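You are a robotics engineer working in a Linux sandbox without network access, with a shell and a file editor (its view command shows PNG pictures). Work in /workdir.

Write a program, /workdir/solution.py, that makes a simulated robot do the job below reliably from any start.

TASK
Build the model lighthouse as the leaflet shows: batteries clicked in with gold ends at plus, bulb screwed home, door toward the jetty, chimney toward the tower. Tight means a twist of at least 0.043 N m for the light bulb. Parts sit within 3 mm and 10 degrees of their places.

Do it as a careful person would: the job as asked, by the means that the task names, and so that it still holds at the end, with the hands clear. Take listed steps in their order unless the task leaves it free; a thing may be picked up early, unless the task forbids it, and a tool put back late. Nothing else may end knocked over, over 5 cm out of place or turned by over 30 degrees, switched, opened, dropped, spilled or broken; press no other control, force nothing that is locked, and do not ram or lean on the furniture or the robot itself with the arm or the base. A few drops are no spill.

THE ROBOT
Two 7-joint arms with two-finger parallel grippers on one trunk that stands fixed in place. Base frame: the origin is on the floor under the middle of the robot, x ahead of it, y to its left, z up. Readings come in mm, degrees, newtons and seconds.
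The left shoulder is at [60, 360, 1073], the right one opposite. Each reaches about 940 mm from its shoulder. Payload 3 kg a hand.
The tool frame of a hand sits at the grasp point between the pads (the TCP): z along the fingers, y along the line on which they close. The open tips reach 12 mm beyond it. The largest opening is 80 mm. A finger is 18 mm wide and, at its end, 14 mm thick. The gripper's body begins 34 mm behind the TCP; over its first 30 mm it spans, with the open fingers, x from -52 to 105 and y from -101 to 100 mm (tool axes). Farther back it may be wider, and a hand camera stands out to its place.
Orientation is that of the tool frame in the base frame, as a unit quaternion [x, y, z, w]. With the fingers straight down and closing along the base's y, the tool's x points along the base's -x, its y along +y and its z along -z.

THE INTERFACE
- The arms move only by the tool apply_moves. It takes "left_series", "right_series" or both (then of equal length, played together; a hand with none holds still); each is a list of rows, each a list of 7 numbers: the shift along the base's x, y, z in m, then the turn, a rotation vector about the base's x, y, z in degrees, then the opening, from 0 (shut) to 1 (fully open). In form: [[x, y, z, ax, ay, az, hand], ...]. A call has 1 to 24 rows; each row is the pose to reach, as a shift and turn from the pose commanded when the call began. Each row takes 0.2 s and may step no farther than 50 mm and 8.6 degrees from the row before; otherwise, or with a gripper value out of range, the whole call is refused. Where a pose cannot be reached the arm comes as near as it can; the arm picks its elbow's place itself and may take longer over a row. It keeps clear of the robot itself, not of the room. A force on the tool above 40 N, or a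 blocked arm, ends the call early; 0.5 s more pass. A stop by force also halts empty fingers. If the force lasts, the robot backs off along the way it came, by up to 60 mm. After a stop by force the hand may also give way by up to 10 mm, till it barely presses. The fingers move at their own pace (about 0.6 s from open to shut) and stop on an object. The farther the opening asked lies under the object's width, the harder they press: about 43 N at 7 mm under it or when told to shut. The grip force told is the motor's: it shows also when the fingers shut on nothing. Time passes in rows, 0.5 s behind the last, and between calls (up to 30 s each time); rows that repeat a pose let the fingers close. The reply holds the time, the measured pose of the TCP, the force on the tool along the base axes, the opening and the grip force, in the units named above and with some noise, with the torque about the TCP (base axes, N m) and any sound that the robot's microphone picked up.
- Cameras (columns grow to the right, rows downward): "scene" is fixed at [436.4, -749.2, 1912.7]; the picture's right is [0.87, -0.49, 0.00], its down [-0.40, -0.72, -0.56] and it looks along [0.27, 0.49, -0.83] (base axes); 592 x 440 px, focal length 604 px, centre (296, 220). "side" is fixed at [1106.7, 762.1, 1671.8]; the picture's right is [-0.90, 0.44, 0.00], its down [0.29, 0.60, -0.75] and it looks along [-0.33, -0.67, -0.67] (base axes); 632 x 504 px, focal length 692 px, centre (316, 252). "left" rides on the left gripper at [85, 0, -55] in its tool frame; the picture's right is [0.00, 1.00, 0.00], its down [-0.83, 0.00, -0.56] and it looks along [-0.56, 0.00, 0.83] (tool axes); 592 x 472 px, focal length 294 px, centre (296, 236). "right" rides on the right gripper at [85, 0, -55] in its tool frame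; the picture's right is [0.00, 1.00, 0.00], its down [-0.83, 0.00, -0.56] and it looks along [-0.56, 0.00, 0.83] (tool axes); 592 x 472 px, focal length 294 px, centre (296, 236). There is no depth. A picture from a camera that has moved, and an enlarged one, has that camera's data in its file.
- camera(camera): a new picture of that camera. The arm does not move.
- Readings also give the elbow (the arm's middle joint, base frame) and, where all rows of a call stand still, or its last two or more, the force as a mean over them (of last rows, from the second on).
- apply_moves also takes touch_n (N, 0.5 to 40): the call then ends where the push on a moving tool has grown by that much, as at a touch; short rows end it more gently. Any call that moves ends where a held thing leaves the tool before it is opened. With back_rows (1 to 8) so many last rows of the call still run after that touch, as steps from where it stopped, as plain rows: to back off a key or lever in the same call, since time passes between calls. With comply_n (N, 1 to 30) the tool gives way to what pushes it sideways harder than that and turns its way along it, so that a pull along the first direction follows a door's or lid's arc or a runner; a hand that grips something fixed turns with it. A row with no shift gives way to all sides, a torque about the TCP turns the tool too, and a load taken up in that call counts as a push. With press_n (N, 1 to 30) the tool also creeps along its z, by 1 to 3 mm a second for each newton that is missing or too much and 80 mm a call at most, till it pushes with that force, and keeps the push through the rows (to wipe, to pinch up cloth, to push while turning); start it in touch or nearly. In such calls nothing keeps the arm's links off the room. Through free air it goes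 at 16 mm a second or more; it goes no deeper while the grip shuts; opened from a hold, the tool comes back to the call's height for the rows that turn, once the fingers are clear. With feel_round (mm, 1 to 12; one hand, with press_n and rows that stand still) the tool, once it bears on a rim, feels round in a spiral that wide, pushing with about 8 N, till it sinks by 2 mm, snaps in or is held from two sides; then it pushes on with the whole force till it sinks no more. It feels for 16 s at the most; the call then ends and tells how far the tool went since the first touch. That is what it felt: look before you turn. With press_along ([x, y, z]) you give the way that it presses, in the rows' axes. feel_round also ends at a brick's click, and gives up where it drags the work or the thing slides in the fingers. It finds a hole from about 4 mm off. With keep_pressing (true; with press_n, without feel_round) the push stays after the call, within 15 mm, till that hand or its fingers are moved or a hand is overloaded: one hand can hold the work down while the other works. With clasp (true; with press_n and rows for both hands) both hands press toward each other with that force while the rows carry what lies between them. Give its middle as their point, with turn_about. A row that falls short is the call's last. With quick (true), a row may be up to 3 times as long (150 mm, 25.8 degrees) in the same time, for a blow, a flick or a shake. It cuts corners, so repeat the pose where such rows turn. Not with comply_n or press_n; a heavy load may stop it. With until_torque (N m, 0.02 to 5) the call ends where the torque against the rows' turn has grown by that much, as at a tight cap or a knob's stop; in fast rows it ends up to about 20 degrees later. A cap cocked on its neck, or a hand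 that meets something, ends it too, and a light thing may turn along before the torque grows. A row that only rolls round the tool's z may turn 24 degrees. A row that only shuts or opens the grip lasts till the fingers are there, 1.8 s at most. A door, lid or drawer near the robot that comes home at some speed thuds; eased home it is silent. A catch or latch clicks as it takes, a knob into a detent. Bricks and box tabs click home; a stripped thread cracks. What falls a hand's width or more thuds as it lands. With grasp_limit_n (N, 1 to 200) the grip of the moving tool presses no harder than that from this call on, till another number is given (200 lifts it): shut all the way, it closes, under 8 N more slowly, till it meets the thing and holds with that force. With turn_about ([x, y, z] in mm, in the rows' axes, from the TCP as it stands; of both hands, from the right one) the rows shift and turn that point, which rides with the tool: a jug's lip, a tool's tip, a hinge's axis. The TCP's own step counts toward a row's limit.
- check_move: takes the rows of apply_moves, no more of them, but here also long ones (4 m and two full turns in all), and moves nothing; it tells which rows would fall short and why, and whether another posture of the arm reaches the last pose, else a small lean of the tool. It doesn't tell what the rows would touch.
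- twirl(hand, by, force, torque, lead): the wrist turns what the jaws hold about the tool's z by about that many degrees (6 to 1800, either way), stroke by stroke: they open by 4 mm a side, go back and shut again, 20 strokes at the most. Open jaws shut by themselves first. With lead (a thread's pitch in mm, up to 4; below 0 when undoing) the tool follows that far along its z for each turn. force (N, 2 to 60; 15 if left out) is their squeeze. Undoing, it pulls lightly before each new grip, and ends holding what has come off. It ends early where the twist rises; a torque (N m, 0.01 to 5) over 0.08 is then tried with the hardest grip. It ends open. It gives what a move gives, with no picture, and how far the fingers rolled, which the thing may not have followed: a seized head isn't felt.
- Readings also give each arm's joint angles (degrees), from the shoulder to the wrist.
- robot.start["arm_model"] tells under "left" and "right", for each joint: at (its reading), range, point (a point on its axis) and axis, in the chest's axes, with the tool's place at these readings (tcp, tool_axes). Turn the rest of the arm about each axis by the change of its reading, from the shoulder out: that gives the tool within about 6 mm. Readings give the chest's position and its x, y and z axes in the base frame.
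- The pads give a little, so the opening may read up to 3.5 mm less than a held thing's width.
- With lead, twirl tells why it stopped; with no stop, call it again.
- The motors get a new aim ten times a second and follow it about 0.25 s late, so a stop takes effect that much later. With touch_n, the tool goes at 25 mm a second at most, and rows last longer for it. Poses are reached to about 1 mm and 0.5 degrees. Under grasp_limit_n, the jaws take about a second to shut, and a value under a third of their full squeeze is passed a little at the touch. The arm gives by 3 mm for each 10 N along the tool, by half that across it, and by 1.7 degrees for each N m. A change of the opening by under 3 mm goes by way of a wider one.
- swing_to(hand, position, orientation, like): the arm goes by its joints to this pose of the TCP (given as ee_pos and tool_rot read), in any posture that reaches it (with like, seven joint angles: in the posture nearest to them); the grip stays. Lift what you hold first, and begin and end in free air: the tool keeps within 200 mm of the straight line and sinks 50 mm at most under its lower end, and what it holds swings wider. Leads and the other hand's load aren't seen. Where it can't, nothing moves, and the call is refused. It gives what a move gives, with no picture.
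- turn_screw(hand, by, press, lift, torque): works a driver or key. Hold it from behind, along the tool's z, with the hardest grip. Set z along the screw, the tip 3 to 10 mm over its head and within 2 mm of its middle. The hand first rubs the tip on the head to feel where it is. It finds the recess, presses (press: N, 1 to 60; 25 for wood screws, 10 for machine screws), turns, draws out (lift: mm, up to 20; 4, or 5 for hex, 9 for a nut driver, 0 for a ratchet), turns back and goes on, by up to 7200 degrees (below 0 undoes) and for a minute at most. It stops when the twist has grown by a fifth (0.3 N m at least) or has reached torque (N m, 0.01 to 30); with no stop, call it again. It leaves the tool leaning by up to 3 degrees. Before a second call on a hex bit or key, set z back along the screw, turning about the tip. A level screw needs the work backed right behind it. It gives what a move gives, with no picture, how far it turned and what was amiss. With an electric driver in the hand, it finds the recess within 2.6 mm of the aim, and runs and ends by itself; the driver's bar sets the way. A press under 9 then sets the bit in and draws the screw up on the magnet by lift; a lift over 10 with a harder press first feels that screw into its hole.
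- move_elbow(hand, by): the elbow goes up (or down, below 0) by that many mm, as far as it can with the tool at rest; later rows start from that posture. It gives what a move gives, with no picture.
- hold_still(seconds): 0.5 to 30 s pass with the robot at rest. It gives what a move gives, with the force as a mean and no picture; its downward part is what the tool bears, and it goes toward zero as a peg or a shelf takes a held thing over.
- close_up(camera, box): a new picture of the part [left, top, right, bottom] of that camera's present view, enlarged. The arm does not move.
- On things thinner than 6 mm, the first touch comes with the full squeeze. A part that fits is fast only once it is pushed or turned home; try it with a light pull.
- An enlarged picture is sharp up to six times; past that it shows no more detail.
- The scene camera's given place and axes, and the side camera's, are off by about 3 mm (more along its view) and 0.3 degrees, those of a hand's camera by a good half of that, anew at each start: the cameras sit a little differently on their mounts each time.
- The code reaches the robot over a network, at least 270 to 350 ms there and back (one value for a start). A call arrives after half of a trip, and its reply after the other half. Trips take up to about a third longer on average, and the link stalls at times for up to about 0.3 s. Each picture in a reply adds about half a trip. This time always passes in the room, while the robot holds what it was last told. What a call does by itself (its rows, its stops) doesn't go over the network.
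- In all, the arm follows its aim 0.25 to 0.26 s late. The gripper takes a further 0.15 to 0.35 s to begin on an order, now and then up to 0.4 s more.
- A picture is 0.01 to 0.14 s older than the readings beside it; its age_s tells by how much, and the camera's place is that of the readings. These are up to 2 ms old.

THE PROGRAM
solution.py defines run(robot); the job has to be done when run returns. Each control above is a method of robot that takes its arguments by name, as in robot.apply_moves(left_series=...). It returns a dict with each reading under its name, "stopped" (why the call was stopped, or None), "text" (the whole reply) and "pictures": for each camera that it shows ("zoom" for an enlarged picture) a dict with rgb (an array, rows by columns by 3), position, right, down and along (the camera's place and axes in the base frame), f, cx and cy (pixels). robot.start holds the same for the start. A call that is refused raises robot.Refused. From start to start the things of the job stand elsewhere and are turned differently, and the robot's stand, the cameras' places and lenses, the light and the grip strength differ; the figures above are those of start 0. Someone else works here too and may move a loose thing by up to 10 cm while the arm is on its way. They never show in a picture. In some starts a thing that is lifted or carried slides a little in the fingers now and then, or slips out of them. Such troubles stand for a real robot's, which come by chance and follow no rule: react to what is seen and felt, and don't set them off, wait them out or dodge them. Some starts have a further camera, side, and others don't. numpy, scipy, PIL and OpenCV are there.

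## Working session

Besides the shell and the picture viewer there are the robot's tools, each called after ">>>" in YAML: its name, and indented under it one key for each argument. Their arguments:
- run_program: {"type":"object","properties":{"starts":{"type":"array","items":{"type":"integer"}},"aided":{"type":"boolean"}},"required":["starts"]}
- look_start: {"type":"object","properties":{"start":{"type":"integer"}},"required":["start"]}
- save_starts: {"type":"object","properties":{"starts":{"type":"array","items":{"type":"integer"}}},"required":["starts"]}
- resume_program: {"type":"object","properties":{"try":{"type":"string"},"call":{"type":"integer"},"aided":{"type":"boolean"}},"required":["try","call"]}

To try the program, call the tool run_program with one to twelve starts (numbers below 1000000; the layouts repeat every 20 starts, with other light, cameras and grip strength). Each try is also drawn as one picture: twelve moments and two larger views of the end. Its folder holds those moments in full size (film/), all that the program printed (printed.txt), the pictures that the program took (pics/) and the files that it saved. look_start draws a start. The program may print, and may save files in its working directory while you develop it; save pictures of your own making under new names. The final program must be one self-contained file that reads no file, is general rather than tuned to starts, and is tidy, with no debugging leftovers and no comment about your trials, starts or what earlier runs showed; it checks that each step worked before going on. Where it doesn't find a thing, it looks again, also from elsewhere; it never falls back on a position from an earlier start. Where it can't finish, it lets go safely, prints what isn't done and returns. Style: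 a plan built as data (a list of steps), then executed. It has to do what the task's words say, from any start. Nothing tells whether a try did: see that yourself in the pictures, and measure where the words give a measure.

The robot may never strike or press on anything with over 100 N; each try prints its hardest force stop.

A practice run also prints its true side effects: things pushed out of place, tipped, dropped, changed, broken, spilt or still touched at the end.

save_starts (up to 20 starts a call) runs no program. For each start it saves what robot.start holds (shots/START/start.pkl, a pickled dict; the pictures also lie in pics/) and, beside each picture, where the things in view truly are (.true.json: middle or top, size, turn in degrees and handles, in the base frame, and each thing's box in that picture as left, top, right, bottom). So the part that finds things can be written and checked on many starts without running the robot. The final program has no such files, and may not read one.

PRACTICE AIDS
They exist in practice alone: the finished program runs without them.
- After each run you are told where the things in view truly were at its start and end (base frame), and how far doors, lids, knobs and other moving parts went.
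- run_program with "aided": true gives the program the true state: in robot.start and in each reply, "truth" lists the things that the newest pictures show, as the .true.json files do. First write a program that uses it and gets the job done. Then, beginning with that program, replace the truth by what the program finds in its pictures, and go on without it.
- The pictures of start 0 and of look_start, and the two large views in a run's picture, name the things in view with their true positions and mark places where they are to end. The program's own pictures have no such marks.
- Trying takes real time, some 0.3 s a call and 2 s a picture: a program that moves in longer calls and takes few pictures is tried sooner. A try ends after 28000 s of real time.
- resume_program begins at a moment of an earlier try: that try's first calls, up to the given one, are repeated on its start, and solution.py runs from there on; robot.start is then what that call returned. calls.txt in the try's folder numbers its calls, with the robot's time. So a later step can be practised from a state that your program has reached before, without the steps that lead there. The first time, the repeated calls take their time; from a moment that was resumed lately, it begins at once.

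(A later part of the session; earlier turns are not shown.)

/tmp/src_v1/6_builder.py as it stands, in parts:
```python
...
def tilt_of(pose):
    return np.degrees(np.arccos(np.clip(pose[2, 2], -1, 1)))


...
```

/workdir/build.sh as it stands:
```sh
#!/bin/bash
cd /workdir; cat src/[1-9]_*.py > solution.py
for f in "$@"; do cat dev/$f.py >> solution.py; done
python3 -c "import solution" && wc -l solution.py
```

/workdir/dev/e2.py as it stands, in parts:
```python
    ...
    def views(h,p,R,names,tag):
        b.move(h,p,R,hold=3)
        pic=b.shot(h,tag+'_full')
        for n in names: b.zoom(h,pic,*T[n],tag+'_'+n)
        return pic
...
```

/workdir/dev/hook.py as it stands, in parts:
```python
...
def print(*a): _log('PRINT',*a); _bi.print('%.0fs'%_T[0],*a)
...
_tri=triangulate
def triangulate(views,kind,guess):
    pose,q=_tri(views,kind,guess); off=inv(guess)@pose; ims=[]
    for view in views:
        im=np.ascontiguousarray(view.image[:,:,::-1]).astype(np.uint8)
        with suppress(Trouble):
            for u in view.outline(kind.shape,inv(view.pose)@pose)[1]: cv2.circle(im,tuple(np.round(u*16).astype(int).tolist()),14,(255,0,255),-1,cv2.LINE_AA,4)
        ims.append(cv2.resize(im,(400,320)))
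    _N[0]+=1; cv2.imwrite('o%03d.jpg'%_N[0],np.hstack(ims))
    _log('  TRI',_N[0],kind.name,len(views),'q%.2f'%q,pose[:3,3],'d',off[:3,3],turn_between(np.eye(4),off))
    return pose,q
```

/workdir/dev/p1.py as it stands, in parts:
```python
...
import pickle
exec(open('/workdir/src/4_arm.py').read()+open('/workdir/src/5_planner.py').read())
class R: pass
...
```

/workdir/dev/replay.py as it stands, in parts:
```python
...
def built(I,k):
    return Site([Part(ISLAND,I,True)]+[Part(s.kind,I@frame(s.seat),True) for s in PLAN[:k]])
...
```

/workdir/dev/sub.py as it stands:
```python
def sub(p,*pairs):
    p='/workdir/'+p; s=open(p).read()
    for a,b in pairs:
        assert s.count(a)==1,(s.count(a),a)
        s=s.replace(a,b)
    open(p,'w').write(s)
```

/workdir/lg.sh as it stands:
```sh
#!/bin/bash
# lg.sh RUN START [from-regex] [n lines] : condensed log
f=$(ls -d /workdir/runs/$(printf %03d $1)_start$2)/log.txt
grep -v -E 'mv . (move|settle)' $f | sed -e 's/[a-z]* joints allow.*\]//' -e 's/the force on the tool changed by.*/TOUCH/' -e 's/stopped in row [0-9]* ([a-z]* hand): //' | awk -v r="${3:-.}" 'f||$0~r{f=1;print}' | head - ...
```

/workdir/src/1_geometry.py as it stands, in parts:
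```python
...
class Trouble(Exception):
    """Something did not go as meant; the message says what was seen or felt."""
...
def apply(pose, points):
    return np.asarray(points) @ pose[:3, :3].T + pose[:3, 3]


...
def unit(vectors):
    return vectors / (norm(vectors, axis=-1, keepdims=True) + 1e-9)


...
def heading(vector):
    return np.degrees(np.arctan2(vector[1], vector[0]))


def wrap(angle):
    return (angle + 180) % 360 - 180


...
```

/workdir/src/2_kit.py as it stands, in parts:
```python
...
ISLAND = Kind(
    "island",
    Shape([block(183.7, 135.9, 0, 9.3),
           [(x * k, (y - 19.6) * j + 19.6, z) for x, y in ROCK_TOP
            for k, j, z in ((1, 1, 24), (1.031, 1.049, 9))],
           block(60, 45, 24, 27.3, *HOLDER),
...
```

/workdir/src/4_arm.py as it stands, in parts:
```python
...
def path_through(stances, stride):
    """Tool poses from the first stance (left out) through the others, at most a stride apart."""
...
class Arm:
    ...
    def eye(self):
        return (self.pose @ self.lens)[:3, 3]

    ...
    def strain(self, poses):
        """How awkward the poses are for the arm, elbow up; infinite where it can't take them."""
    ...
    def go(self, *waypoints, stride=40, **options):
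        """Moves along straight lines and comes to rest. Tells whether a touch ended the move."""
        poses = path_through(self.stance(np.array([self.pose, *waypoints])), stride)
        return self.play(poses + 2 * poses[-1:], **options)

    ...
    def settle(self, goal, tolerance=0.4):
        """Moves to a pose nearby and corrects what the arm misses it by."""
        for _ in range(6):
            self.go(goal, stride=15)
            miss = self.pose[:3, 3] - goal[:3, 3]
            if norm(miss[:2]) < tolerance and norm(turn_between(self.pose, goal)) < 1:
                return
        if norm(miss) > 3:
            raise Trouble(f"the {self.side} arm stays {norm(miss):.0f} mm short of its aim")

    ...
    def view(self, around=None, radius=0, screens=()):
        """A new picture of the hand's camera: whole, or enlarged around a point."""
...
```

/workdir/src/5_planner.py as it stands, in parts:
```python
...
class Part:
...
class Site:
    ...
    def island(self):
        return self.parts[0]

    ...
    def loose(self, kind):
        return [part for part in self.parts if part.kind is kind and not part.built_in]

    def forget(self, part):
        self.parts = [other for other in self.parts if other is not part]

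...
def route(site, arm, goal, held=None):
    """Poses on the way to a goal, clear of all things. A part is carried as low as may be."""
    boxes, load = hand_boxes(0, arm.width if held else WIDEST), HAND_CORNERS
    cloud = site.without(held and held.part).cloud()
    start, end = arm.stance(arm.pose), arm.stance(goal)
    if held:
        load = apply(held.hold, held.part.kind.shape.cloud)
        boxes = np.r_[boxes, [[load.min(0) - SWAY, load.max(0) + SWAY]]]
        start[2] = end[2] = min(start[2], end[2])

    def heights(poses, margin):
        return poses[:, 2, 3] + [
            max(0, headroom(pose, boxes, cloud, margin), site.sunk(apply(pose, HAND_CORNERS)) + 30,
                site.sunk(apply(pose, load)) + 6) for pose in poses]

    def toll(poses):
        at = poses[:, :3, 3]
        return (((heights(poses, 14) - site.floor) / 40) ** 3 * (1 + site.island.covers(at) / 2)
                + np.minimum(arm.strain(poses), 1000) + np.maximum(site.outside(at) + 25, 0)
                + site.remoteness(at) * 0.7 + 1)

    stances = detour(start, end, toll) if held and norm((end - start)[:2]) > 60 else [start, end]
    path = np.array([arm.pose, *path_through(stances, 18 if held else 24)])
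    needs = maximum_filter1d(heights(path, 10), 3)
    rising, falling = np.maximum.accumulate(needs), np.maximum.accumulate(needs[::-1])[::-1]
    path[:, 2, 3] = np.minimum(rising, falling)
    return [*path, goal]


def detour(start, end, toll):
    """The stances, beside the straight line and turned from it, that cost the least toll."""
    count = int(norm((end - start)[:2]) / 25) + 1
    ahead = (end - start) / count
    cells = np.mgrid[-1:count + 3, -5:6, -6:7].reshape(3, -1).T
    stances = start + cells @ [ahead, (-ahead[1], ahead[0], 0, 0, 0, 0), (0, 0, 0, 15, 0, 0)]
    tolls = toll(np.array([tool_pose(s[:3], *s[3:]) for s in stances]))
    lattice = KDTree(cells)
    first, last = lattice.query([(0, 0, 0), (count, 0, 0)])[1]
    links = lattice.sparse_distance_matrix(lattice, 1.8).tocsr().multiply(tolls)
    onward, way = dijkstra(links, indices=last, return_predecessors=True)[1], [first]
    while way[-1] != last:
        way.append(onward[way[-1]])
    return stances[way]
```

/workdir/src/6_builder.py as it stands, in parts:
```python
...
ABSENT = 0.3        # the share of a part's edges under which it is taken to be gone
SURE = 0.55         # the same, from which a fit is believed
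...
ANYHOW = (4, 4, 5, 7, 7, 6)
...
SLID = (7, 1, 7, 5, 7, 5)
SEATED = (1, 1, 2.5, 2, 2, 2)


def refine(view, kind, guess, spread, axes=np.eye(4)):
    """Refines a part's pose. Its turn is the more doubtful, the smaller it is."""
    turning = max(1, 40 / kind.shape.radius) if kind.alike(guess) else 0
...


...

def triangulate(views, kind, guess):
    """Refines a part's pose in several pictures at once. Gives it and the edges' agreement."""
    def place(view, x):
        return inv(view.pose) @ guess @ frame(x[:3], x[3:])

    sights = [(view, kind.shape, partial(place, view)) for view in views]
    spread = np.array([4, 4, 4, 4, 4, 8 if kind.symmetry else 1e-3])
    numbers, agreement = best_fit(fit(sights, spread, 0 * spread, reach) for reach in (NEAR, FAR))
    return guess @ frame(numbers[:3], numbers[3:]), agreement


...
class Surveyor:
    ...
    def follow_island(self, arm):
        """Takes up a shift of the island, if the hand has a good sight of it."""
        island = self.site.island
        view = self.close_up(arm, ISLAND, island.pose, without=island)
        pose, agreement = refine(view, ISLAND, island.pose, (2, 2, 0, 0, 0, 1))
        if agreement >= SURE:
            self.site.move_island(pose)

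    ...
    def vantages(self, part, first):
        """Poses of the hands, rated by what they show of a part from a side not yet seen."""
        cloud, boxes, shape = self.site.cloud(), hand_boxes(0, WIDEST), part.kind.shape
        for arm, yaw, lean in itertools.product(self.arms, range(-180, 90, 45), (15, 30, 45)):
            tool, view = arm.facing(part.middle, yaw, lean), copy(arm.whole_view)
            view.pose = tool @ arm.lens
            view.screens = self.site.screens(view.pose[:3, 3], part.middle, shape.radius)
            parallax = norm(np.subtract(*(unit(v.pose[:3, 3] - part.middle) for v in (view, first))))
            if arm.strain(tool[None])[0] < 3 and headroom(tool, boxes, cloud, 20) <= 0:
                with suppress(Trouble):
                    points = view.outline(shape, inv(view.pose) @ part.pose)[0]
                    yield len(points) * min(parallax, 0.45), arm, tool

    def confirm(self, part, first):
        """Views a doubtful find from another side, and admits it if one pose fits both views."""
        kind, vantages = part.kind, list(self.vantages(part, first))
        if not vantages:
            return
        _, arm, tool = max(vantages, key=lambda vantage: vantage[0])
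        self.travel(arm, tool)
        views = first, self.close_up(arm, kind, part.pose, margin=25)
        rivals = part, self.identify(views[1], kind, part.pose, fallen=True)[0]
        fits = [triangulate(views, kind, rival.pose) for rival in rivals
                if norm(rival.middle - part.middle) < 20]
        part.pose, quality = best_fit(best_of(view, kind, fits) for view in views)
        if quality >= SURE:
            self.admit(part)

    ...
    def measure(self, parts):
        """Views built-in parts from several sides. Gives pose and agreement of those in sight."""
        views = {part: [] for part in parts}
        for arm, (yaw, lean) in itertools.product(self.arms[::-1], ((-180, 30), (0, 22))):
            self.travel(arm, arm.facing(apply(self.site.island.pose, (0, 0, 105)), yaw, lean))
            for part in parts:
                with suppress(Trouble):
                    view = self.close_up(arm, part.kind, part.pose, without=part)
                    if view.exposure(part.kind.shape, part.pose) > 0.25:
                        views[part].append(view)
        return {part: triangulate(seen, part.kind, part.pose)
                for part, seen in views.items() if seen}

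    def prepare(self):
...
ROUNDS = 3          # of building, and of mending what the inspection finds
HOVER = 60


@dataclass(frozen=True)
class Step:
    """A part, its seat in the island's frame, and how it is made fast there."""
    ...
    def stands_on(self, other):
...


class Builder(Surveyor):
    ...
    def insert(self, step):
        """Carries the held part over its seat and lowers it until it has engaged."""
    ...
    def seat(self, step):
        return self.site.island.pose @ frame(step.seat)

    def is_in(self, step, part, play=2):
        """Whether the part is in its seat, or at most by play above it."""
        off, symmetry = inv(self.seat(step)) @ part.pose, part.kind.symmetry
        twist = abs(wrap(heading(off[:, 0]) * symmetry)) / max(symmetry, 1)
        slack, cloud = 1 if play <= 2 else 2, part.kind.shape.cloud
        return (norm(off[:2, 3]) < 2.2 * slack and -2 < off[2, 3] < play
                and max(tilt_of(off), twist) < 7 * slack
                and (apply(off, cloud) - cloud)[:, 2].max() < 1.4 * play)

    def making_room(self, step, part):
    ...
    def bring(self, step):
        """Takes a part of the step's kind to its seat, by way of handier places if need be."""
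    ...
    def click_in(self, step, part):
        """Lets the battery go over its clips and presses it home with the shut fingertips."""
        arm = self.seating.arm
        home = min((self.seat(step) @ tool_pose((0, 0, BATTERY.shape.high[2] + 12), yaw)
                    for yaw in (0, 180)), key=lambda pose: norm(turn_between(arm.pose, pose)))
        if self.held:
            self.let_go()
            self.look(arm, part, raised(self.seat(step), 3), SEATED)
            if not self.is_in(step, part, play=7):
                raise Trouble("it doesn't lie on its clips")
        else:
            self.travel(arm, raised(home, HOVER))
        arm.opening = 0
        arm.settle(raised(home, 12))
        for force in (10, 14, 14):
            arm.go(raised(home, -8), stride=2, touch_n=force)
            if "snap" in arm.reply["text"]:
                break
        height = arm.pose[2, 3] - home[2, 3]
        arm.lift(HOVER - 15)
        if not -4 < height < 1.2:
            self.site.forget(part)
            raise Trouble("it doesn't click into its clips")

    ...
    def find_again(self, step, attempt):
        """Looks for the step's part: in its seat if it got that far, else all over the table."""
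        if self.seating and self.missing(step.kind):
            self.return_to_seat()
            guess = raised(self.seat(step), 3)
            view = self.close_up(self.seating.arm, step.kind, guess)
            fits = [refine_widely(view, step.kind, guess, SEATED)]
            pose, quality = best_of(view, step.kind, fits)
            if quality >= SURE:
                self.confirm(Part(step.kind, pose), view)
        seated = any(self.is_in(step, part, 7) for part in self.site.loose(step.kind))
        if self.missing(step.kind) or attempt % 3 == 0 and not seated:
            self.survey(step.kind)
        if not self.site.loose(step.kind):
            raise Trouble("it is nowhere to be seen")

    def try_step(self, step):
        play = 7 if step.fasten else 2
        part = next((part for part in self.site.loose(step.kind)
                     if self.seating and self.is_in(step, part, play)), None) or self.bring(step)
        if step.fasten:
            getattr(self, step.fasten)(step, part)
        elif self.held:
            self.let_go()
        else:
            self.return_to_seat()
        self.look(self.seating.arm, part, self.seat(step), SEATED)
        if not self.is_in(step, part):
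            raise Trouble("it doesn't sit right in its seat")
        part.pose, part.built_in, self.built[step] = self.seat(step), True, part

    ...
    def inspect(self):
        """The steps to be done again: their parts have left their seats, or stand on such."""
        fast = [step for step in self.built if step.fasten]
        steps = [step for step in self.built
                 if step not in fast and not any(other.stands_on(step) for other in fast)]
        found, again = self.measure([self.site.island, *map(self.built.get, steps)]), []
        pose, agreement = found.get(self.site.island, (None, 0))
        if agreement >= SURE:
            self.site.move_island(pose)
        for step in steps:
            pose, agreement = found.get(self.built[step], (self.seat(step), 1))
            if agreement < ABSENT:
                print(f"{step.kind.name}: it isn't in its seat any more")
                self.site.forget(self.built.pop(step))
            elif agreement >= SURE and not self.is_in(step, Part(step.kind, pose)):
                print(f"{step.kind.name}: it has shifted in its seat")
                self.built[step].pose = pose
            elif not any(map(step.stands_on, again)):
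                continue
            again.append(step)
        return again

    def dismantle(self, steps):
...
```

```bash
cd /workdir; for s in 1 2 5; do echo == $s; grep -E "TRI|cpu|DROPPED" runs/031_start$s/log.txt | cut -c1-150; done; grep -E "TRUE cottage" runs/031_start1/log.txt | tail -12
```

```text
== 1
954/398 DROPPED lantern [ 687.  -136.   836.8]
1033/419   TRI 188 lantern 2 q0.25 [767.2 199.9 769. ] d [ 1.1  0.4 -0.2] [ 0.3  0.3 -0. ]
1040/421   TRI 208 lantern 2 q0.33 [718.4 -70.6 793.4] d [ 0.4  0.1 -0. ] [-0.3  0.   0. ]
1049/423   TRI 228 lantern 2 q0.33 [718.4 -70.  794.3] d [-0.3 -0.2 -0. ] [-0.1 -0.2 -0. ]
1107/435   TRI 288 lantern 2 q0.64 [ 690.4 -161.9  769.8] d [-0.5 -0.4 -2. ] [-0.   0.1  0. ]
1268/518   TRI 299 island 4 q0.69 [ 740.4 -120.6  747.4] d [-0.   0.2 -0.4] [-0.2 -0.1 -0.8]
1268/518   TRI 300 jetty 4 q0.88 [ 690.5 -154.1  757.3] d [-1.3 -0.6  0.5] [ 1.2  0.1 -1. ]
1268/518   TRI 301 cottage 4 q0.65 [ 760.4 -163.2  772.1] d [0.6 0.4 0.4] [ 0.6 -0.3 -0.8]
1268/518   TRI 302 roof 4 q0.84 [ 760.3 -162.7  797.7] d [ 0.   0.2 -0. ] [-0.7 -0.1 -0.9]
1268/518   TRI 303 chimney 4 q0.96 [ 760.8 -144.9  827.8] d [0.2 0.7 0. ] [ 0.2 -0.7 -0.5]
1268/518   TRI 304 dome 4 q0.84 [760.1 -68.4 926. ] d [-0.3 -0.3 -0.4] [ 1.1  0.2 -0. ]
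1388/586   TRI 314 island 4 q0.65 [ 740.1 -120.2  747.9] d [-0.4 -0.3  0.5] [ 0.1  0.1 -0.1]
1388/586   TRI 315 cottage 4 q0.73 [ 760.2 -162.7  773.8] d [-0.2  0.4  2.4] [ 3.1  0.2 -0.4]
1388/586   TRI 316 roof 4 q0.87 [ 759.5 -162.4  798.2] d [-0.4 -0.3  0.8] [-0.6 -0.  -0.6]
1388/586   TRI 317 chimney 4 q0.97 [ 760.2 -144.4  828.2] d [-0.4 -0.1  0.8] [ 0.4 -0.2 -0.6]
1388/586   TRI 318 dome 4 q0.83 [760.  -68.4 926.1] d [-0.2 -1.9  0.3] [ 0.8 -0.  -0. ]
1388/586   TRI 319 jetty 4 q0.99 [ 690.8 -154.4  757.1] d [-0.3 -0.   0.5] [ 1.2 -0.1  0.5]
1666/726   TRI 347 island 4 q0.68 [ 740.6 -120.3  747.8] d [ 0.1  0.5 -0.1] [ 0.3 -0.1  0. ]
1666/726   TRI 348 dome 4 q0.86 [760.2 -68.3 926. ] d [-0.4 -1.1 -0.5] [1.  0.2 0. ]
1666/726   TRI 349 jetty 4 q0.99 [ 691.1 -154.5  757.2] d [0.2 0.6 0.2] [ 1.3 -0.1  0.7]
1666/726   TRI 350 cottage 4 q0.73 [ 759.4 -162.7  771.5] d [ 0.1 -0.  -0.3] [ 0.  -0.  -0.6]
1666/726   TRI 351 roof 4 q0.88 [ 760.  -163.3  798.1] d [0.7 0.6 0.2] [-0.6 -0.3 -0.8]
1666/726   TRI 352 chimney 4 q0.87 [ 760.9 -145.5  828. ] d [0.9 1.1 0.1] [ 0.2 -0.1 -0.6]
1680/729 cpu 295
== 2
437/195   TRI 101 cottage 2 q0.89 [ 838.8 -260.7  779.9] d [-0.   0.  -0.2] [ 0.4  0.1 -0. ]
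437/195   TRI 102 cottage 2 q0.90 [ 838.8 -260.7  779.9] d [ 0.3  0.5 -0.8] [-0.  -0.1 -0.1]
1199/470 DROPPED lantern [ 731.  -100.3  944.3]
1276/490   TRI 265 lantern 2 q0.26 [767.5 200.2 769.2] d [0.8 0.4 0. ] [ 0.   0.3 -0. ]
1276/490   TRI 266 lantern 2 q0.24 [774.3 251.7 769.7] d [-0.  0. -0.] [-0.1  0.  -0. ]
1291/494   TRI 284 lantern 2 q0.29 [719.  -63.9 792.3] d [ 0.2 -0.1 -0. ] [-0.  -0.1  0. ]
1353/504   TRI 369 lantern 2 q0.44 [ 691.7 -121.4  775.6] d [ 0.  -0.1  0.4] [0.  0.3 0. ]
1353/504   TRI 370 lantern 2 q0.69 [ 689.6 -123.1  765. ] d [-0.1  0.5 -0.2] [-0.   0.4  0. ]
1458/528   TRI 491 lantern 2 q0.39 [719.3 -63.2 793.1] d [ 0.2 -0.1  0. ] [0. 0. 0.]
1480/532   TRI 511 lantern 2 q0.35 [716.9 -77.3 777. ] d [ 0.5  0.4 -0. ] [-0.1 -0.1 -0. ]
1543/542   TRI 590 lantern 2 q0.44 [ 691.6 -122.3  775.8] d [ 0.  -0.1  0.4] [0.3 0.2 0. ]
1543/542   TRI 591 lantern 2 q0.65 [ 689.3 -124.1  764.6] d [ 0.3  1.1 -0.8] [-0.   0.4  0. ]
1712/621   TRI 600 island 4 q0.60 [ 739.8 -120.5  747.3] d [ 0.  -0.  -0.5] [-0.2 -0.1 -0.4]
1712/621   TRI 601 jetty 4 q0.91 [ 690.  -155.4  757.4] d [-0.1 -0.8  0.6] [ 1.3  0.2 -0.2]
1712/621   TRI 602 cottage 4 q0.54 [ 760.2 -161.8  771.7] d [-0.7  0.4 -0.1] [ 2.2  0.3 -0.2]
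1712/621   TRI 603 roof 4 q0.77 [ 759.  -161.7  797.9] d [-0.9 -0.8  0.1] [-0.7 -0.4 -0.6]
1712/621   TRI 604 chimney 4 q0.17 [ 759.8 -145.1  826.7] d [ 0.6 -0.  -1.1] [ 0.1  0.2 -0.1]
1712/621   TRI 605 dome 4 q0.78 [759.7 -68.3 925.8] d [-0.2 -0.2 -0.6] [0.9 0.3 0. ]
1736/628   TRI 619 chimney 2 q0.92 [ 686.6 -355.1  747.9] d [0.1 0.4 0.6] [0.1 0.1 0.4]
1736/628   TRI 620 chimney 2 q0.92 [ 686.6 -355.1  747.9] d [-0.4 -0.2  0.6] [ 0.2  0.1 -0.2]
1804/645   TRI 631 chimney 2 q0.86 [ 695.7 -355.2  755.5] d [-1.2  0.4  0.2] [-0.2  0.1 -1. ]
1804/645   TRI 632 chimney 2 q0.86 [ 695.7 -355.3  755.5] d [-1.2  1.2 -0.5] [-0.1 -0.  -1. ]
1978/736   TRI 645 island 4 q0.63 [ 739.7 -120.4  747.5] d [-0.1 -0.1  0.2] [ 0.3 -0.1 -0. ]
1978/736   TRI 646 jetty 4 q0.78 [ 689.7 -155.6  757.1] d [ 0.4 -0.9  0.7] [-0.4  0.   0.1]
1978/736   TRI 647 cottage 4 q0.54 [ 759.6 -162.4  772.5] d [-0.2  0.   1.3] [ 1.7 -0.4  0. ]
1978/736   TRI 648 roof 4 q0.72 [ 759.  -162.9  797.6] d [ 0.3 -0.6  0.3] [-0.2 -0.1 -0. ]
1978/736   TRI 649 dome 4 q0.75 [759.  -68.5 925.9] d [ 0.  -1.7  0.2] [ 0.7  0.4 -0. ]
1978/736   TRI 650 chimney 4 q0.89 [ 759.1 -145.2  828. ] d [ 0.6 -0.7  0.8] [ 0.  -0.1  0.6]
1994/739 cpu 501
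== 5
499/229   TRI 75 roof 2 q0.95 [ 765.4 -262.7  747.4] d [ 0.2 -0.  -0.2] [-0.3  0.1 -0. ]
499/229   TRI 76 roof 2 q0.95 [ 765.4 -262.7  747.4] d [-0.1  0.  -0.2] [-0.3  0.   0.1]
1085/435 DROPPED lantern [ 688.7 -240.5  809.8]
1120/449   TRI 164 lantern 2 q0.39 [ 695.4 -211.   777.8] d [-2.2 -0.5 -0. ] [0.1 0.7 0. ]
1222/467   TRI 312 lantern 2 q0.66 [ 702.4 -245.5  747.8] d [0.  0.1 0.2] [-0.3  0.1 -0. ]
1222/467   TRI 313 lantern 2 q0.66 [ 702.4 -245.5  747.8] d [ 0.1 -0.4 -0.1] [-0.4  0.9 -0. ]
1385/547   TRI 323 island 4 q0.69 [ 739.6 -120.   747.6] d [ 0.2 -0.3  0. ] [-0.  -0.1 -0.3]
1385/547   TRI 324 jetty 4 q0.94 [ 691.  -154.9  756.1] d [-0.   0.1 -0.5] [ 1.3  0.1 -0.1]
1385/547   TRI 325 cottage 4 q0.73 [ 760.  -161.8  772.6] d [0. 0. 1.] [ 1.5 -0.2 -0.1]
1385/547   TRI 326 roof 4 q0.88 [ 759.5 -161.7  797.6] d [-0.1 -0.5 -0. ] [-0.9  0.1  0.2]
1385/547   TRI 327 chimney 4 q0.97 [ 759.3 -144.   827.7] d [ 0.2 -0.6  0.1] [-0.  -0.1  0.5]
1385/547   TRI 328 dome 4 q0.82 [759.5 -67.7 925.5] d [-0.  -0.2 -0.6] [1.  0.8 0. ]
1586/647   TRI 347 island 4 q0.61 [ 739.7 -120.   747.7] d [0.  0.1 0.1] [-0.   0.1  0. ]
1586/647   TRI 348 jetty 4 q0.80 [ 690.9 -154.8  756.7] d [-0.   0.4  0.1] [ 0.5 -0.   0.2]
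1586/647   TRI 349 cottage 4 q0.67 [ 759.9 -161.8  772. ] d [-0.2  0.4  0.3] [ 1.1 -0.2  0.3]
1586/647   TRI 350 dome 4 q0.87 [759.6 -67.7 925.6] d [-0.1 -0.2 -0.5] [ 1.3  0.5 -0. ]
1586/647   TRI 351 roof 4 q0.82 [ 759.6 -161.5  797.4] d [-0.5  0.1 -0.2] [-1.1 -0.1 -0.3]
1586/647   TRI 352 chimney 4 q0.92 [ 759.9 -143.3  827.8] d [-0.6  0.3  0.2] [0.2 0.  0.5]
1600/649 cpu 281
912/383   TRUE cottage [760.0, -163.0, 788.0] -91.0 0
912/383   TRUE cottage roof [760.0, -162.0, 818.0] -91.0 0
1296/527   TRUE cottage [760.0, -162.0, 788.0] -91.0 0
1296/527   TRUE cottage roof [759.0, -162.0, 818.0] -91.0 0
1452/610   TRUE cottage roof [810.0, -276.0, 783.0] -91.0 0
1459/614   TRUE cottage roof [811.0, -276.0, 768.0] -91.0 0
1491/628   TRUE cottage [763.0, -380.0, 784.0] -135.0 1
1498/632   TRUE cottage [762.0, -380.0, 764.0] -136.0 0
1523/643   TRUE cottage [758.0, -163.0, 825.0] -91.0 0
1535/650   TRUE cottage [759.0, -162.0, 788.0] -91.0 0
1560/661   TRUE cottage roof [760.0, -163.0, 847.0] -91.0 0
1571/668   TRUE cottage roof [760.0, -163.0, 818.0] -91.0 0
```

```bash
cd /workdir; grep -n "" runs/031_start2/log.txt | sed -n '/PLAN roof/,/roof, attempt 1/p' | sed -e 's/[a-z]* joints allow.*\]//' | cut -c1-230 | head -30; echo; ./lg.sh 31 5 'PLAN cottage' 30
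```

```text
351:637/258 PLAN roof right 58 cost 4.0 rise 0.0 [ 754.6 -292.2  767.3   90.    -0.    -0. ] [ 759.8 -162.5  817.3   90.     0.     0. ] seat
352:641/259     mv r move<travel [ 758.  -197.4  836.5  -49.     0.6   45.6] F [-0.2, -0.4, 0.2] w 73.7 J [5, 80, -8, 25, 43, 104, 50] right hand out of reach, approached as far as the arm can: row 8 (row 8: the arm is stretched; 
353:642/260     mv r move<travel [ 757.4 -197.5  836.1  -48.6    0.7   45.6] F [0.1, 0.7, -0.9] w 73.7 J [5, 80, -8, 25, 43, 104, 49] right hand out of reach, approached as far as the arm can: row 1 (row 1: the arm is stretched; s
354:642/261   LOC 120 grip roof q0.77 c1.00 [ 755.1 -292.2  747.8] d [ 0.5 -0.1 -0. ] [-0.  0.  0.] 0.2s
355:644/262     mv r settle<grip [ 756.9 -197.8  836.   -48.1    0.9   45.6] F [0.1, 0.8, -0.7] w 73.7 J [5, 80, -8, 26, 42, 104, 49] right hand out of reach, approached as far as the arm can: row 1 (row 1: the arm is stretched; s
356:645/263     mv r settle<grip [ 756.  -198.2  836.   -47.7    0.9   45.4] F [0.1, 0.3, 0.0] w 73.7 J [5, 80, -6, 27, 41, 104, 49] right hand out of reach, approached as far as the arm can: row 1 (row 1: the arm is stretched; sh
357:646/264     mv r settle<grip [ 755.7 -198.5  836.   -47.2    1.    45.4] F [0.1, -0.7, -0.8] w 73.7 J [4, 80, -4, 27, 39, 104, 48] right hand out of reach, approached as far as the arm can: row 1 (row 1: the arm is stretched; 
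358:647/265     mv r settle<grip [ 755.5 -199.2  836.4  -46.9    0.8   44.9] F [0.2, -0.4, 0.3] w 73.7 J [4, 80, -4, 26, 38, 104, 48] right hand out of reach, approached as far as the arm can: row 1 (row 1: the arm is stretched; s
359:648/266     mv r settle<grip [ 754.2 -199.5  836.   -46.1    0.9   44.8] F [-0.4, -0.2, -0.1] w 73.7 J [4, 80, -4, 26, 38, 104, 48] right hand out of reach, approached as far as the arm can: row 1 (row 1: the arm is stretched;
360:650/267     mv r settle<grip [ 753.  -200.4  835.5  -45.3    1.1   44.5] F [-0.1, -0.8, -0.4] w 73.7 J [2, 78, 4, 30, 29, 102, 48] right hand out of reach, approached as far as the arm can: row 1 (row 1: the arm is stretched; 
361:650/267 PRINT roof, attempt 1: the right arm stays 97 mm short of its aim
363:652/268 PLAN roof right 58 cost 6.9 rise 0.0 [ 755.1 -294.5  769.8  -90.    -0.    22. ] [ 759.8 -164.8  819.8  -90.    -0.    22. ] seat
364:655/269     mv r move<travel [ 755.4 -294.8  829.8  -89.8   -0.    22.1] F [1.0, 0.2, 0.4] w 73.7 J [8, 45, -8, 89, 37, 52, 67]
365:655/270   LOC 121 grip roof q0.86 c1.00 [ 755.  -292.8  747.8] d [-0.1 -0.6 -0. ] [ 0. -0. -0.] 0.3s
366:657/271     mv r settle<grip [ 754.6 -294.4  805.9  -89.8   -0.    22.1] F [-0.3, -0.1, -0.1] w 73.7 J [8, 47, -8, 89, 37, 50, 66]
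367:659/272     mv r settle<grip [ 756.  -295.5  806.1  -89.8   -0.    22.1] F [-0.6, 0.3, 1.1] w 73.7 J [8, 47, -8, 88, 37, 50, 66]
368:660/273     mv r settle<grip [ 754.  -295.   804.9  -90.3    0.1   21.5] F [0.4, 0.5, 0.0] w 73.7 J [8, 47, -8, 89, 37, 49, 67]
369:662/274     mv r settle<grip [ 755.5 -295.1  805.1  -89.8    0.1   22.1] F [0.3, 1.0, -0.5] w 73.7 J [8, 47, -8, 88, 37, 50, 66]
370:663/275     mv r settle<grip [ 754.5 -295.4  806.   -90.3   -0.2   22. ] F [-0.9, -0.4, -0.1] w 73.7 J [8, 47, -8, 89, 37, 50, 67]
371:664/276     mv r settle<grip [ 755.3 -295.1  806.5  -89.8   -0.3   22. ] F [1.4, -0.5, 0.1] w 73.7 J [8, 48, -8, 88, 37, 50, 67]
372:667/277     mv r grip<_c [ 754.9 -294.8  768.8  -90.2    0.    22.1] F [0.6, 0.8, -0.1] w 73.7 J [7, 52, -7, 87, 38, 47, 65]
373:667/278   LOC 122 grip roof q0.86 c1.00 [ 755.1 -293.   747.8] d [ 0.1 -0.2 -0. ] [-0.  0. -0.] 0.3s
374:670/279     mv r set_opening<grip<_c [ 754.8 -294.8  768.8  -90.2    0.    22.1] F [-0.2, -0.6, 0.3] w 57.3 J [7, 52, -7, 87, 38, 47, 65]
375:678/280     mv r move<travel [ 758.1 -163.4  847.8  -90.2    0.    22.1] F [-0.9, 0.1, -0.5] w 57.3 J [18, 46, -8, 86, 36, 50, 79]
376:678/281   TRUE cottage roof [758.0, -161.0, 847.0] -90.0 0
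377:678/281   LOC 123 check_hold roof q0.85 c1.00 [ 758.1 -161.7  826.6] d [ 0.4 -0.  -0.1] [-0.1  0.2 -0. ] 0.3s
378:680/282     mv r settle<insert [ 760.8 -164.6  827.2  -90.2    0.    22.1] F [0.0, 0.4, 0.0] w 57.3 J [18, 48, -7, 85, 37, 48, 78]
379:682/283     mv r settle<insert [ 759.7 -164.6  829.3  -90.1    0.2   21.6] F [0.1, -1.4, -0.5] w 57.3 J [18, 48, -8, 85, 37, 48, 78]
380:683/284     mv r settle<insert [ 759.7 -164.6  829.2  -90.1    0.2   21.6] F [0.8, -1.0, 0.1] w 57.3 J [18, 48, -8, 85, 37, 48, 78]
381:685/285     mv r settle<insert [ 760.4 -163.2  829.4  -90.1    0.2   21.6] F [-0.3, 0.5, 0.2] w 57.3 J [18, 48, -7, 85, 37, 48, 78]

392/171 PLAN cottage right 56 cost 5.0 rise 0.0 [ 844.8 -289.4  773.6   90.1   -0.    -0. ] [ 760.  -161.8  797.6   90.1    0.     0. ] seat
398/173   TRUE lighthouse board [765.0, -120.0, 750.0] -90.0 0
398/173   LOC 47 grip cottage q0.78 c0.91 [ 845.  -290.   747.6] d [ 0.2 -0.5  0. ] [0.  0.  0.1] 0.4s
404/176     mv r grip<_c [ 844.9 -289.7  775.1   90.2    0.2    0.1] F [1.7, 0.1, 3.1] w 71.8 J [-4, 73, 19, 48, -21, 62, -78]
404/177   TRUE cottage roof [768.0, -263.0, 771.0] -89.0 8
404/177   TRUE battery [772.0, -162.0, 782.0] -90.0 0
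404/177   LOC 48 grip cottage q0.79 c0.91 [ 844.8 -290.1  747.6] d [-0.2 -0.1  0. ] [ 0.   0.  -0.1] 0.3s
408/178     mv r set_opening<grip<_c [ 844.4 -290.2  773.7   90.2    0.2   -0. ] F [0.4, 0.2, 0.8] w 55.8 J [-4, 72, 20, 48, -21, 62, -78]
417/181   TRUE cottage [761.0, -161.0, 825.0] -90.0 0
417/181   TRUE cottage roof [766.0, -263.0, 768.0] -89.0 0
417/181   LOC 49 check_hold cottage q0.87 c0.79 [ 761.3 -161.   808.6] d [ 0.2  0.1 -0.1] [ 0.1 -0.  -0. ] 0.4s
430/188     mv r insert<_insert [ 760.3 -161.3  801.    90.     0.1   -0.2] F [-0.1, 0.7, 0.3] w 55.8 J [-1, 55, 22, 79, -23, 51, -62] TOUCH
432/189     mv r set_opening<let_go<try_step [ 760.3 -161.4  801.    90.     0.1   -0.2] F [-0.2, 0.2, -0.6] w 62.8 J [-1, 55, 22, 79, -23, 51, -62]
434/190     mv r lift<let_go [ 760.  -161.6  845.8   90.     0.1   -0.2] F [0.0, 0.0, 0.3] w 62.8 J [-2, 50, 23, 81, -22, 54, -63]
434/191   TRUE cottage [760.0, -160.0, 790.0] -90.0 3
434/191   LOC 50 try_step cottage q0.80 c1.00 [ 760.3 -160.9  773.6] d [0.3 1.5 2. ] [-2.5 -0.2 -0.1] 0.4s
434/191 PRINT cottage, attempt 1: it doesn't sit right in its seat
437/192     mv r lift<free_hands [ 760.7 -161.5  875.5   90.     0.1   -0.2] F [-0.6, 0.7, -1.1] w 62.8 J [-2, 48, 24, 80, -21, 56, -64]
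437/192 PLAN cottage right 56 cost 2.1 rise 0.0 [ 760.2 -159.8  799.5   90.    -0.2    2.5] [ 760.  -161.8  797.6   90.1    0.     0. ] seat
439/194   LOC 51 grip cottage q0.78 c1.00 [ 760.2 -161.2  773.6] d [-0.  -0.2 -0. ] [ 0.  -0.  -0.1] 0.4s
449/199     mv r grip<_c [ 759.8 -160.6  800.    89.9   -0.2    2.5] F [-0.8, 0.3, -0.3] w 71.6 J [1, 54, 20, 79, -25, 52, -61]
449/200   LOC 52 grip cottage q0.74 c1.00 [ 760.2 -161.3  773.6] d [-0.  -0.2 -0. ] [0.  0.  0.2] 0.5s
452/201     mv r set_opening<grip<_c [ 759.8 -160.6  800.1   90.3   -0.2    2.5] F [-0.7, 0.5, 0.4] w 55.6 J [1, 54, 20, 79, -25, 52, -61]
454/203   TRUE cottage [759.0, -161.0, 824.0] -90.0 0
454/203   LOC 53 check_hold cottage q0.86 c0.79 [ 759.5 -161.   808.3] d [ 0.2  0.1 -0.4] [0.1 0.  0.1] 0.4s
466/209     mv r insert<_insert [ 760.2 -162.6  798.5   90.5   -0.1   -0.1] F [0.6, 0.4, 1.6] w 55.6 J [-1, 55, 22, 80, -23, 50, -63]
468/210     mv r set_opening<let_go<try_step [ 760.4 -162.6  797.5   90.5   -0.1   -0.1] F [0.5, 1.5, 0.2] w 62.3 J [-1, 55, 22, 80, -23, 50, -63]
470/211     mv r lift<let_go [ 760.1 -162.1  842.7   90.5   -0.1   -0.1] F [0.6, 0.7, 0.4] w 62.3 J [-1, 50, 23, 81, -22, 53, -64]
470/212   TRUE cottage [760.0, -162.0, 788.0] -90.0 0
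470/212   LOC 54 try_step cottage q0.80 c1.00 [ 760.1 -161.4  771.9] d [0.2 0.3 0.3] [ 0.1 -0.   0.1] 0.5s
```

```bash
cd /workdir; python3 - <<'E'
import sys; sys.path.insert(0,'dev')
from sub import sub
sub('src/4_arm.py',
('''        for _ in range(6):
            self.go(goal, stride=15)''','''        if norm((goal - self.pose)[:2, 3]) > 45:
            raise Trouble(f"the {self.side} arm hasn't got near its aim")
        for _ in range(6):
            self.go(goal, stride=15)'''))
sub('src/5_planner.py',
('''    stances = detour(start, end, toll) if held and norm((end - start)[:2]) > 60 else [start, end]
''','''    far = norm((end - start)[:2]) > 60
    stances = detour(start, end, toll) if held and far else drawn_in(start, end, arm)
'''),
('''def detour(start''','''def drawn_in(start, end, arm):
    """The stances of a straight way, drawn in toward the shoulder as far as the reach demands."""
    line = np.linspace(start, end, 5)
    inward = np.pad(unit(arm.shoulder[:2] - line[1:-1, :2]), ((1, 1), (0, 4)))
    return min((line + pull * inward for pull in range(0, 200, 40)),
               key=lambda way: np.isinf(arm.strain(np.array(path_through(way, 24)))).sum())


def detour(start'''))
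sub('src/6_builder.py',
('''SEATED = (1, 1, 2.5, 2, 2, 2)
''','''SEATED = (1, 1, 2.5, 2, 2, 2)
NUDGED = (2, 2, 0, 0, 0, 1)
'''),
('''def triangulate(views, kind, guess):''','''def triangulate(views, kind, guess, spread):'''),
('''    spread = np.array([4, 4, 4, 4, 4, 8 if kind.symmetry else 1e-3])
''','''    spread = np.maximum(np.multiply(spread, [1, 1, 1, 1, 1, kind.symmetry > 0]), 1e-3)
'''),
('refine(view, ISLAND, island.pose, (2, 2, 0, 0, 0, 1))','refine(view, ISLAND, island.pose, NUDGED)'),
('triangulate(views, kind, rival.pose) for','triangulate(views, kind, rival.pose, ANYHOW) for'),
('''        return {part: triangulate(seen, part.kind, part.pose)
                for part, seen in views.items() if seen}
''','''        return {part: triangulate(seen, part.kind, part.pose,
                                  NUDGED if part.kind is ISLAND else ANYHOW)
                for part, seen in views.items() if seen}
'''),
('''HOVER = 60
''','''HOVER = 60

# How far a part may lie beside its seat and over it.
SNUG, PASSABLE, UNFASTENED = (2.2, 2), (2.8, 2.6), (4.4, 7)
'''),
('''    def is_in(self, step, part, play=2):
        """Whether the part is in its seat, or at most by play above it."""
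        off, symmetry = inv(self.seat(step)) @ part.pose, part.kind.symmetry
        twist = abs(wrap(heading(off[:, 0]) * symmetry)) / max(symmetry, 1)
        slack, cloud = 1 if play <= 2 else 2, part.kind.shape.cloud
        return (norm(off[:2, 3]) < 2.2 * slack and -2 < off[2, 3] < play
                and max(tilt_of(off), twist) < 7 * slack
                and (apply(off, cloud) - cloud)[:, 2].max() < 1.4 * play)
''','''    def is_in(self, step, pose, play=SNUG):
        """Whether a part in that pose is in the step's seat."""
        off, symmetry, (beside, over) = inv(self.seat(step)) @ pose, step.kind.symmetry, play
        twist = abs(wrap(heading(off[:, 0]) * symmetry)) / max(symmetry, 1)
        lifts = (apply(off, step.kind.shape.cloud) - step.kind.shape.cloud)[:, 2]
        return (norm(off[:2, 3]) < beside and max(tilt_of(off), twist) < 3.2 * beside
                and -2 < off[2, 3] < over and lifts.max() < 1.4 * over)
'''),
('self.is_in(step, part, play=7)','self.is_in(step, part.pose, UNFASTENED)'),
('''        seated = any(self.is_in(step, part, 7) for part in self.site.loose(step.kind))
''','''        seated = any(self.is_in(step, part.pose, UNFASTENED) for part in self.site.loose(step.kind))
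'''),
('''        play = 7 if step.fasten else 2
        part = next((part for part in self.site.loose(step.kind)
                     if self.seating and self.is_in(step, part, play)), None) or self.bring(step)
''','''        seated = [part for part in self.site.loose(step.kind)
                  if self.is_in(step, part.pose, UNFASTENED if step.fasten else SNUG)]
        part = seated[0] if seated and self.seating else self.bring(step)
'''),
('''        if not self.is_in(step, part):
''','''        if not self.is_in(step, part.pose):
'''),
('''        """The steps to be done again: their parts have left their seats, or stand on such."""
''','''        """The steps to be done again: their parts have left their seats, or stand on such.

        A part under others is hard to see; it counts as shifted only if one of those has too.
        """
'''),
('''        found, again = self.measure([self.site.island, *map(self.built.get, steps)]), []
''','''        found, faulty = self.measure([self.site.island, *map(self.built.get, steps)]), []
'''),
('''        for step in steps:
            pose, agreement = found.get(self.built[step], (self.seat(step), 1))
            if agreement < ABSENT:
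                print(f"{step.kind.name}: it isn't in its seat any more")
                self.site.forget(self.built.pop(step))
            elif agreement >= SURE and not self.is_in(step, Part(step.kind, pose)):
                print(f"{step.kind.name}: it has shifted in its seat")
                self.built[step].pose = pose
            elif not any(map(step.stands_on, again)):
                continue
            again.append(step)
        return again
''','''        for step in reversed(steps):
            pose, agreement = found.get(self.built[step], (self.seat(step), 1))
            upper = [other for other in steps if other.stands_on(step)]
            if upper and not any(other in faulty for other in upper):
                continue
            if agreement < ABSENT:
                print(f"{step.kind.name}: it isn't in its seat any more")
                self.site.forget(self.built.pop(step))
                faulty.append(step)
            elif agreement >= SURE and not self.is_in(step, pose, PASSABLE):
                print(f"{step.kind.name}: it has shifted in its seat")
                self.built[step].pose = pose
                faulty.append(step)
        return [step for step in steps if step in faulty or any(map(step.stands_on, faulty))]
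'''))
sub('dev/hook.py',('def triangulate(views,kind,guess):\n    pose,q=_tri(views,kind,guess)','def triangulate(views,kind,guess,spread):\n    pose,q=_tri(views,kind,guess,spread)'))
E
./build.sh; awk 'length>100{print FILENAME": "FNR}' src/*.py; cat dev/qstats.py; python3 dev/qstats.py 31 2>&1 | head -70
```

```text
1822 solution.py
src/6_builder.py: 198
import re,sys,glob,collections,numpy as np
S=collections.defaultdict(list)
for r in sys.argv[1:]:
  for f in glob.glob(f'runs/{r}_start*/log.txt'):
    for l in open(f):
        m=re.search(r'LOC (\d+) (\w+) (.*?) q([\d.]+) c([\d.]+)',l)
        if m and m[2] in('grip','set_down','try_step','click_in','screw_in','check_hold'):
            S[m[3],m[2]].append((float(m[4]),float(m[5]),f.split('/')[1],m[1]))
for k in sorted(S):
    v=S[k]; q=np.array([x[0] for x in v]); c=np.array([x[1] for x in v])
    w=min(v,key=lambda x:x[0]*(0.7+0.3*x[1]))
    print('%-16s %-10s n%3d q min %.2f p10 %.2f med %.2f | c min %.2f p10 %.2f med %.2f'%(*k,len(v),q.min(),np.quantile(q,.1),np.median(q),c.min(),np.quantile(c,.1),np.median(c)),w)
```

```bash
cd /workdir; python3 dev/qstats.py 031 | cut -c1-150; sed -n 198p src/6_builder.py
```

```text
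battery          check_hold n 14 q min 0.79 p10 0.84 med 0.94 | c min 0.28 p10 0.40 med 0.49 (0.79, 0.4, '031_start1', '35')
battery          click_in   n  6 q min 0.76 p10 0.81 med 0.94 | c min 0.70 p10 0.70 med 0.93 (0.76, 1.0, '031_start1', '31')
battery          grip       n 28 q min 0.80 p10 0.84 med 0.90 | c min 0.31 p10 0.40 med 1.00 (0.81, 0.4, '031_start2', '32')
battery          set_down   n  8 q min 0.96 p10 0.97 med 0.99 | c min 0.65 p10 0.68 med 1.00 (0.96, 0.7, '031_start5', '37')
battery          try_step   n  6 q min 0.90 p10 0.92 med 0.95 | c min 0.70 p10 0.70 med 0.70 (0.9, 0.7, '031_start1', '41')
bulb             check_hold n  3 q min 0.75 p10 0.78 med 0.90 | c min 0.62 p10 0.62 med 0.62 (0.75, 0.62, '031_start1', '87')
bulb             grip       n  6 q min 0.87 p10 0.87 med 0.91 | c min 0.67 p10 0.73 med 0.84 (0.87, 0.67, '031_start5', '115')
bulb             try_step   n  3 q min 1.00 p10 1.00 med 1.00 | c min 0.80 p10 0.82 med 0.90 (1.0, 0.8, '031_start5', '117')
chimney          check_hold n  9 q min 0.90 p10 0.90 med 0.95 | c min 0.49 p10 0.51 med 0.52 (0.9, 0.52, '031_start5', '331')
chimney          grip       n 18 q min 0.85 p10 0.88 med 0.94 | c min 0.55 p10 0.88 med 1.00 (0.93, 0.55, '031_start1', '344')
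chimney          set_down   n  4 q min 0.82 p10 0.85 med 0.94 | c min 1.00 p10 1.00 med 1.00 (0.82, 1.0, '031_start2', '636')
chimney          try_step   n  5 q min 0.98 p10 0.98 med 0.99 | c min 1.00 p10 1.00 med 1.00 (0.98, 1.0, '031_start1', '346')
cottage          check_hold n  8 q min 0.69 p10 0.77 med 0.85 | c min 0.65 p10 0.75 med 0.83 (0.69, 0.65, '031_start2', '107')
cottage          grip       n 23 q min 0.39 p10 0.56 med 0.77 | c min 0.66 p10 0.74 med 0.91 (0.39, 0.66, '031_start2', '50')
cottage          set_down   n  3 q min 0.75 p10 0.76 med 0.78 | c min 0.83 p10 0.85 med 0.91 (0.75, 1.0, '031_start2', '108')
cottage          try_step   n  5 q min 0.77 p10 0.78 med 0.80 | c min 1.00 p10 1.00 med 1.00 (0.77, 1.0, '031_start1', '49')
dome             check_hold n  3 q min 0.86 p10 0.87 med 0.91 | c min 0.70 p10 0.73 med 0.85 (0.86, 0.85, '031_start1', '297')
dome             grip       n  6 q min 0.93 p10 0.93 med 0.94 | c min 1.00 p10 1.00 med 1.00 (0.93, 1.0, '031_start1', '295')
dome             try_step   n  3 q min 0.92 p10 0.92 med 0.94 | c min 0.95 p10 0.96 med 1.00 (0.92, 1.0, '031_start2', '599')
gallery          check_hold n  3 q min 0.77 p10 0.77 med 0.77 | c min 0.97 p10 0.98 med 1.00 (0.77, 1.0, '031_start5', '112')
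gallery          grip       n 12 q min 0.80 p10 0.81 med 0.88 | c min 0.94 p10 1.00 med 1.00 (0.8, 1.0, '031_start2', '148')
gallery          set_down   n  3 q min 0.77 p10 0.78 med 0.80 | c min 0.96 p10 0.97 med 1.00 (0.77, 1.0, '031_start2', '147')
gallery          try_step   n  3 q min 0.87 p10 0.88 med 0.90 | c min 0.94 p10 0.95 med 0.97 (0.87, 0.97, '031_start1', '84')
jetty            check_hold n  5 q min 0.92 p10 0.92 med 0.94 | c min 1.00 p10 1.00 med 1.00 (0.92, 1.0, '031_start1', '44')
jetty            grip       n 11 q min 0.51 p10 0.73 med 0.88 | c min 1.00 p10 1.00 med 1.00 (0.51, 1.0, '031_start1', '305')
jetty            set_down   n  1 q min 0.81 p10 0.81 med 0.81 | c min 1.00 p10 1.00 med 1.00 (0.81, 1.0, '031_start1', '309')
jetty            try_step   n  4 q min 0.97 p10 0.97 med 0.98 | c min 1.00 p10 1.00 med 1.00 (0.97, 1.0, '031_start5', '46')
lantern          check_hold n  3 q min 0.65 p10 0.66 med 0.69 | c min 1.00 p10 1.00 med 1.00 (0.65, 1.0, '031_start1', '292')
lantern          grip       n 18 q min 0.66 p10 0.69 med 0.72 | c min 1.00 p10 1.00 med 1.00 (0.66, 1.0, '031_start5', '314')
lantern          try_step   n  4 q min 0.70 p10 0.72 med 0.79 | c min 1.00 p10 1.00 med 1.00 (0.7, 1.0, '031_start1', '293')
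middling drum    check_hold n  3 q min 0.98 p10 0.98 med 0.98 | c min 1.00 p10 1.00 med 1.00 (0.98, 1.0, '031_start5', '97')
middling drum    grip       n  6 q min 0.93 p10 0.94 med 0.94 | c min 1.00 p10 1.00 med 1.00 (0.93, 1.0, '031_start5', '96')
middling drum    try_step   n  3 q min 0.99 p10 0.99 med 0.99 | c min 1.00 p10 1.00 med 1.00 (0.99, 1.0, '031_start5', '98')
narrow drum      check_hold n  3 q min 0.97 p10 0.97 med 0.98 | c min 0.81 p10 0.81 med 0.81 (0.97, 0.81, '031_start2', '139')
narrow drum      grip       n  6 q min 0.95 p10 0.95 med 0.96 | c min 1.00 p10 1.00 med 1.00 (0.95, 1.0, '031_start5', '100')
narrow drum      try_step   n  3 q min 0.99 p10 0.99 med 1.00 | c min 1.00 p10 1.00 med 1.00 (0.99, 1.0, '031_start2', '140')
narrowest drum   check_hold n  3 q min 0.96 p10 0.96 med 0.97 | c min 1.00 p10 1.00 med 1.00 (0.96, 1.0, '031_start2', '143')
narrowest drum   grip       n  6 q min 0.91 p10 0.92 med 0.93 | c min 1.00 p10 1.00 med 1.00 (0.91, 1.0, '031_start2', '142')
narrowest drum   try_step   n  3 q min 0.99 p10 0.99 med 1.00 | c min 0.97 p10 0.97 med 0.97 (0.99, 1.0, '031_start2', '144')
roof             check_hold n  7 q min 0.85 p10 0.89 med 0.94 | c min 0.85 p10 0.94 med 1.00 (0.85, 1.0, '031_start2', '123')
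roof             grip       n 18 q min 0.36 p10 0.47 med 0.92 | c min 0.36 p10 0.37 med 1.00 (0.36, 0.36, '031_start5', '55')
roof             set_down   n  4 q min 0.51 p10 0.53 med 0.77 | c min 1.00 p10 1.00 med 1.00 (0.51, 1.0, '031_start5', '337')
roof             try_step   n  5 q min 0.83 p10 0.88 med 0.96 | c min 1.00 p10 1.00 med 1.00 (0.83, 1.0, '031_start2', '124')
wide drum        check_hold n  3 q min 0.98 p10 0.98 med 0.98 | c min 0.68 p10 0.69 med 0.72 (0.99, 0.68, '031_start2', '131')
wide drum        grip       n  6 q min 0.86 p10 0.88 med 0.92 | c min 0.84 p10 0.92 med 1.00 (0.86, 1.0, '031_start1', '63')
wide drum        try_step   n  3 q min 0.93 p10 0.93 med 0.93 | c min 1.00 p10 1.00 med 1.00 (0.93, 1.0, '031_start1', '65')
widest drum      check_hold n  3 q min 0.98 p10 0.98 med 0.99 | c min 1.00 p10 1.00 med 1.00 (0.98, 1.0, '031_start5', '89')
widest drum      grip       n  6 q min 0.98 p10 0.98 med 0.99 | c min 1.00 p10 1.00 med 1.00 (0.98, 1.0, '031_start5', '87')
widest drum      try_step   n  3 q min 0.98 p10 0.98 med 0.98 | c min 1.00 p10 1.00 med 1.00 (0.98, 1.0, '031_start1', '61')
            parallax = norm(np.subtract(*(unit(v.pose[:3, 3] - part.middle) for v in (view, first))))
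```

```bash
cd /workdir; python3 - <<'E'
import sys; sys.path.insert(0,'dev')
from sub import sub
sub('src/6_builder.py',
('''            parallax = norm(np.subtract(*(unit(v.pose[:3, 3] - part.middle) for v in (view, first))))
            if arm.strain''','''            one, other = (unit(eye[:3, 3] - part.middle) for eye in (view.pose, first.pose))
            if arm.strain'''),
('min(parallax, 0.45)','min(norm(one - other), 0.45)'))
E
cp -r src backup/src_v4a; ./build.sh hook
```

```text
1894 solution.py
```

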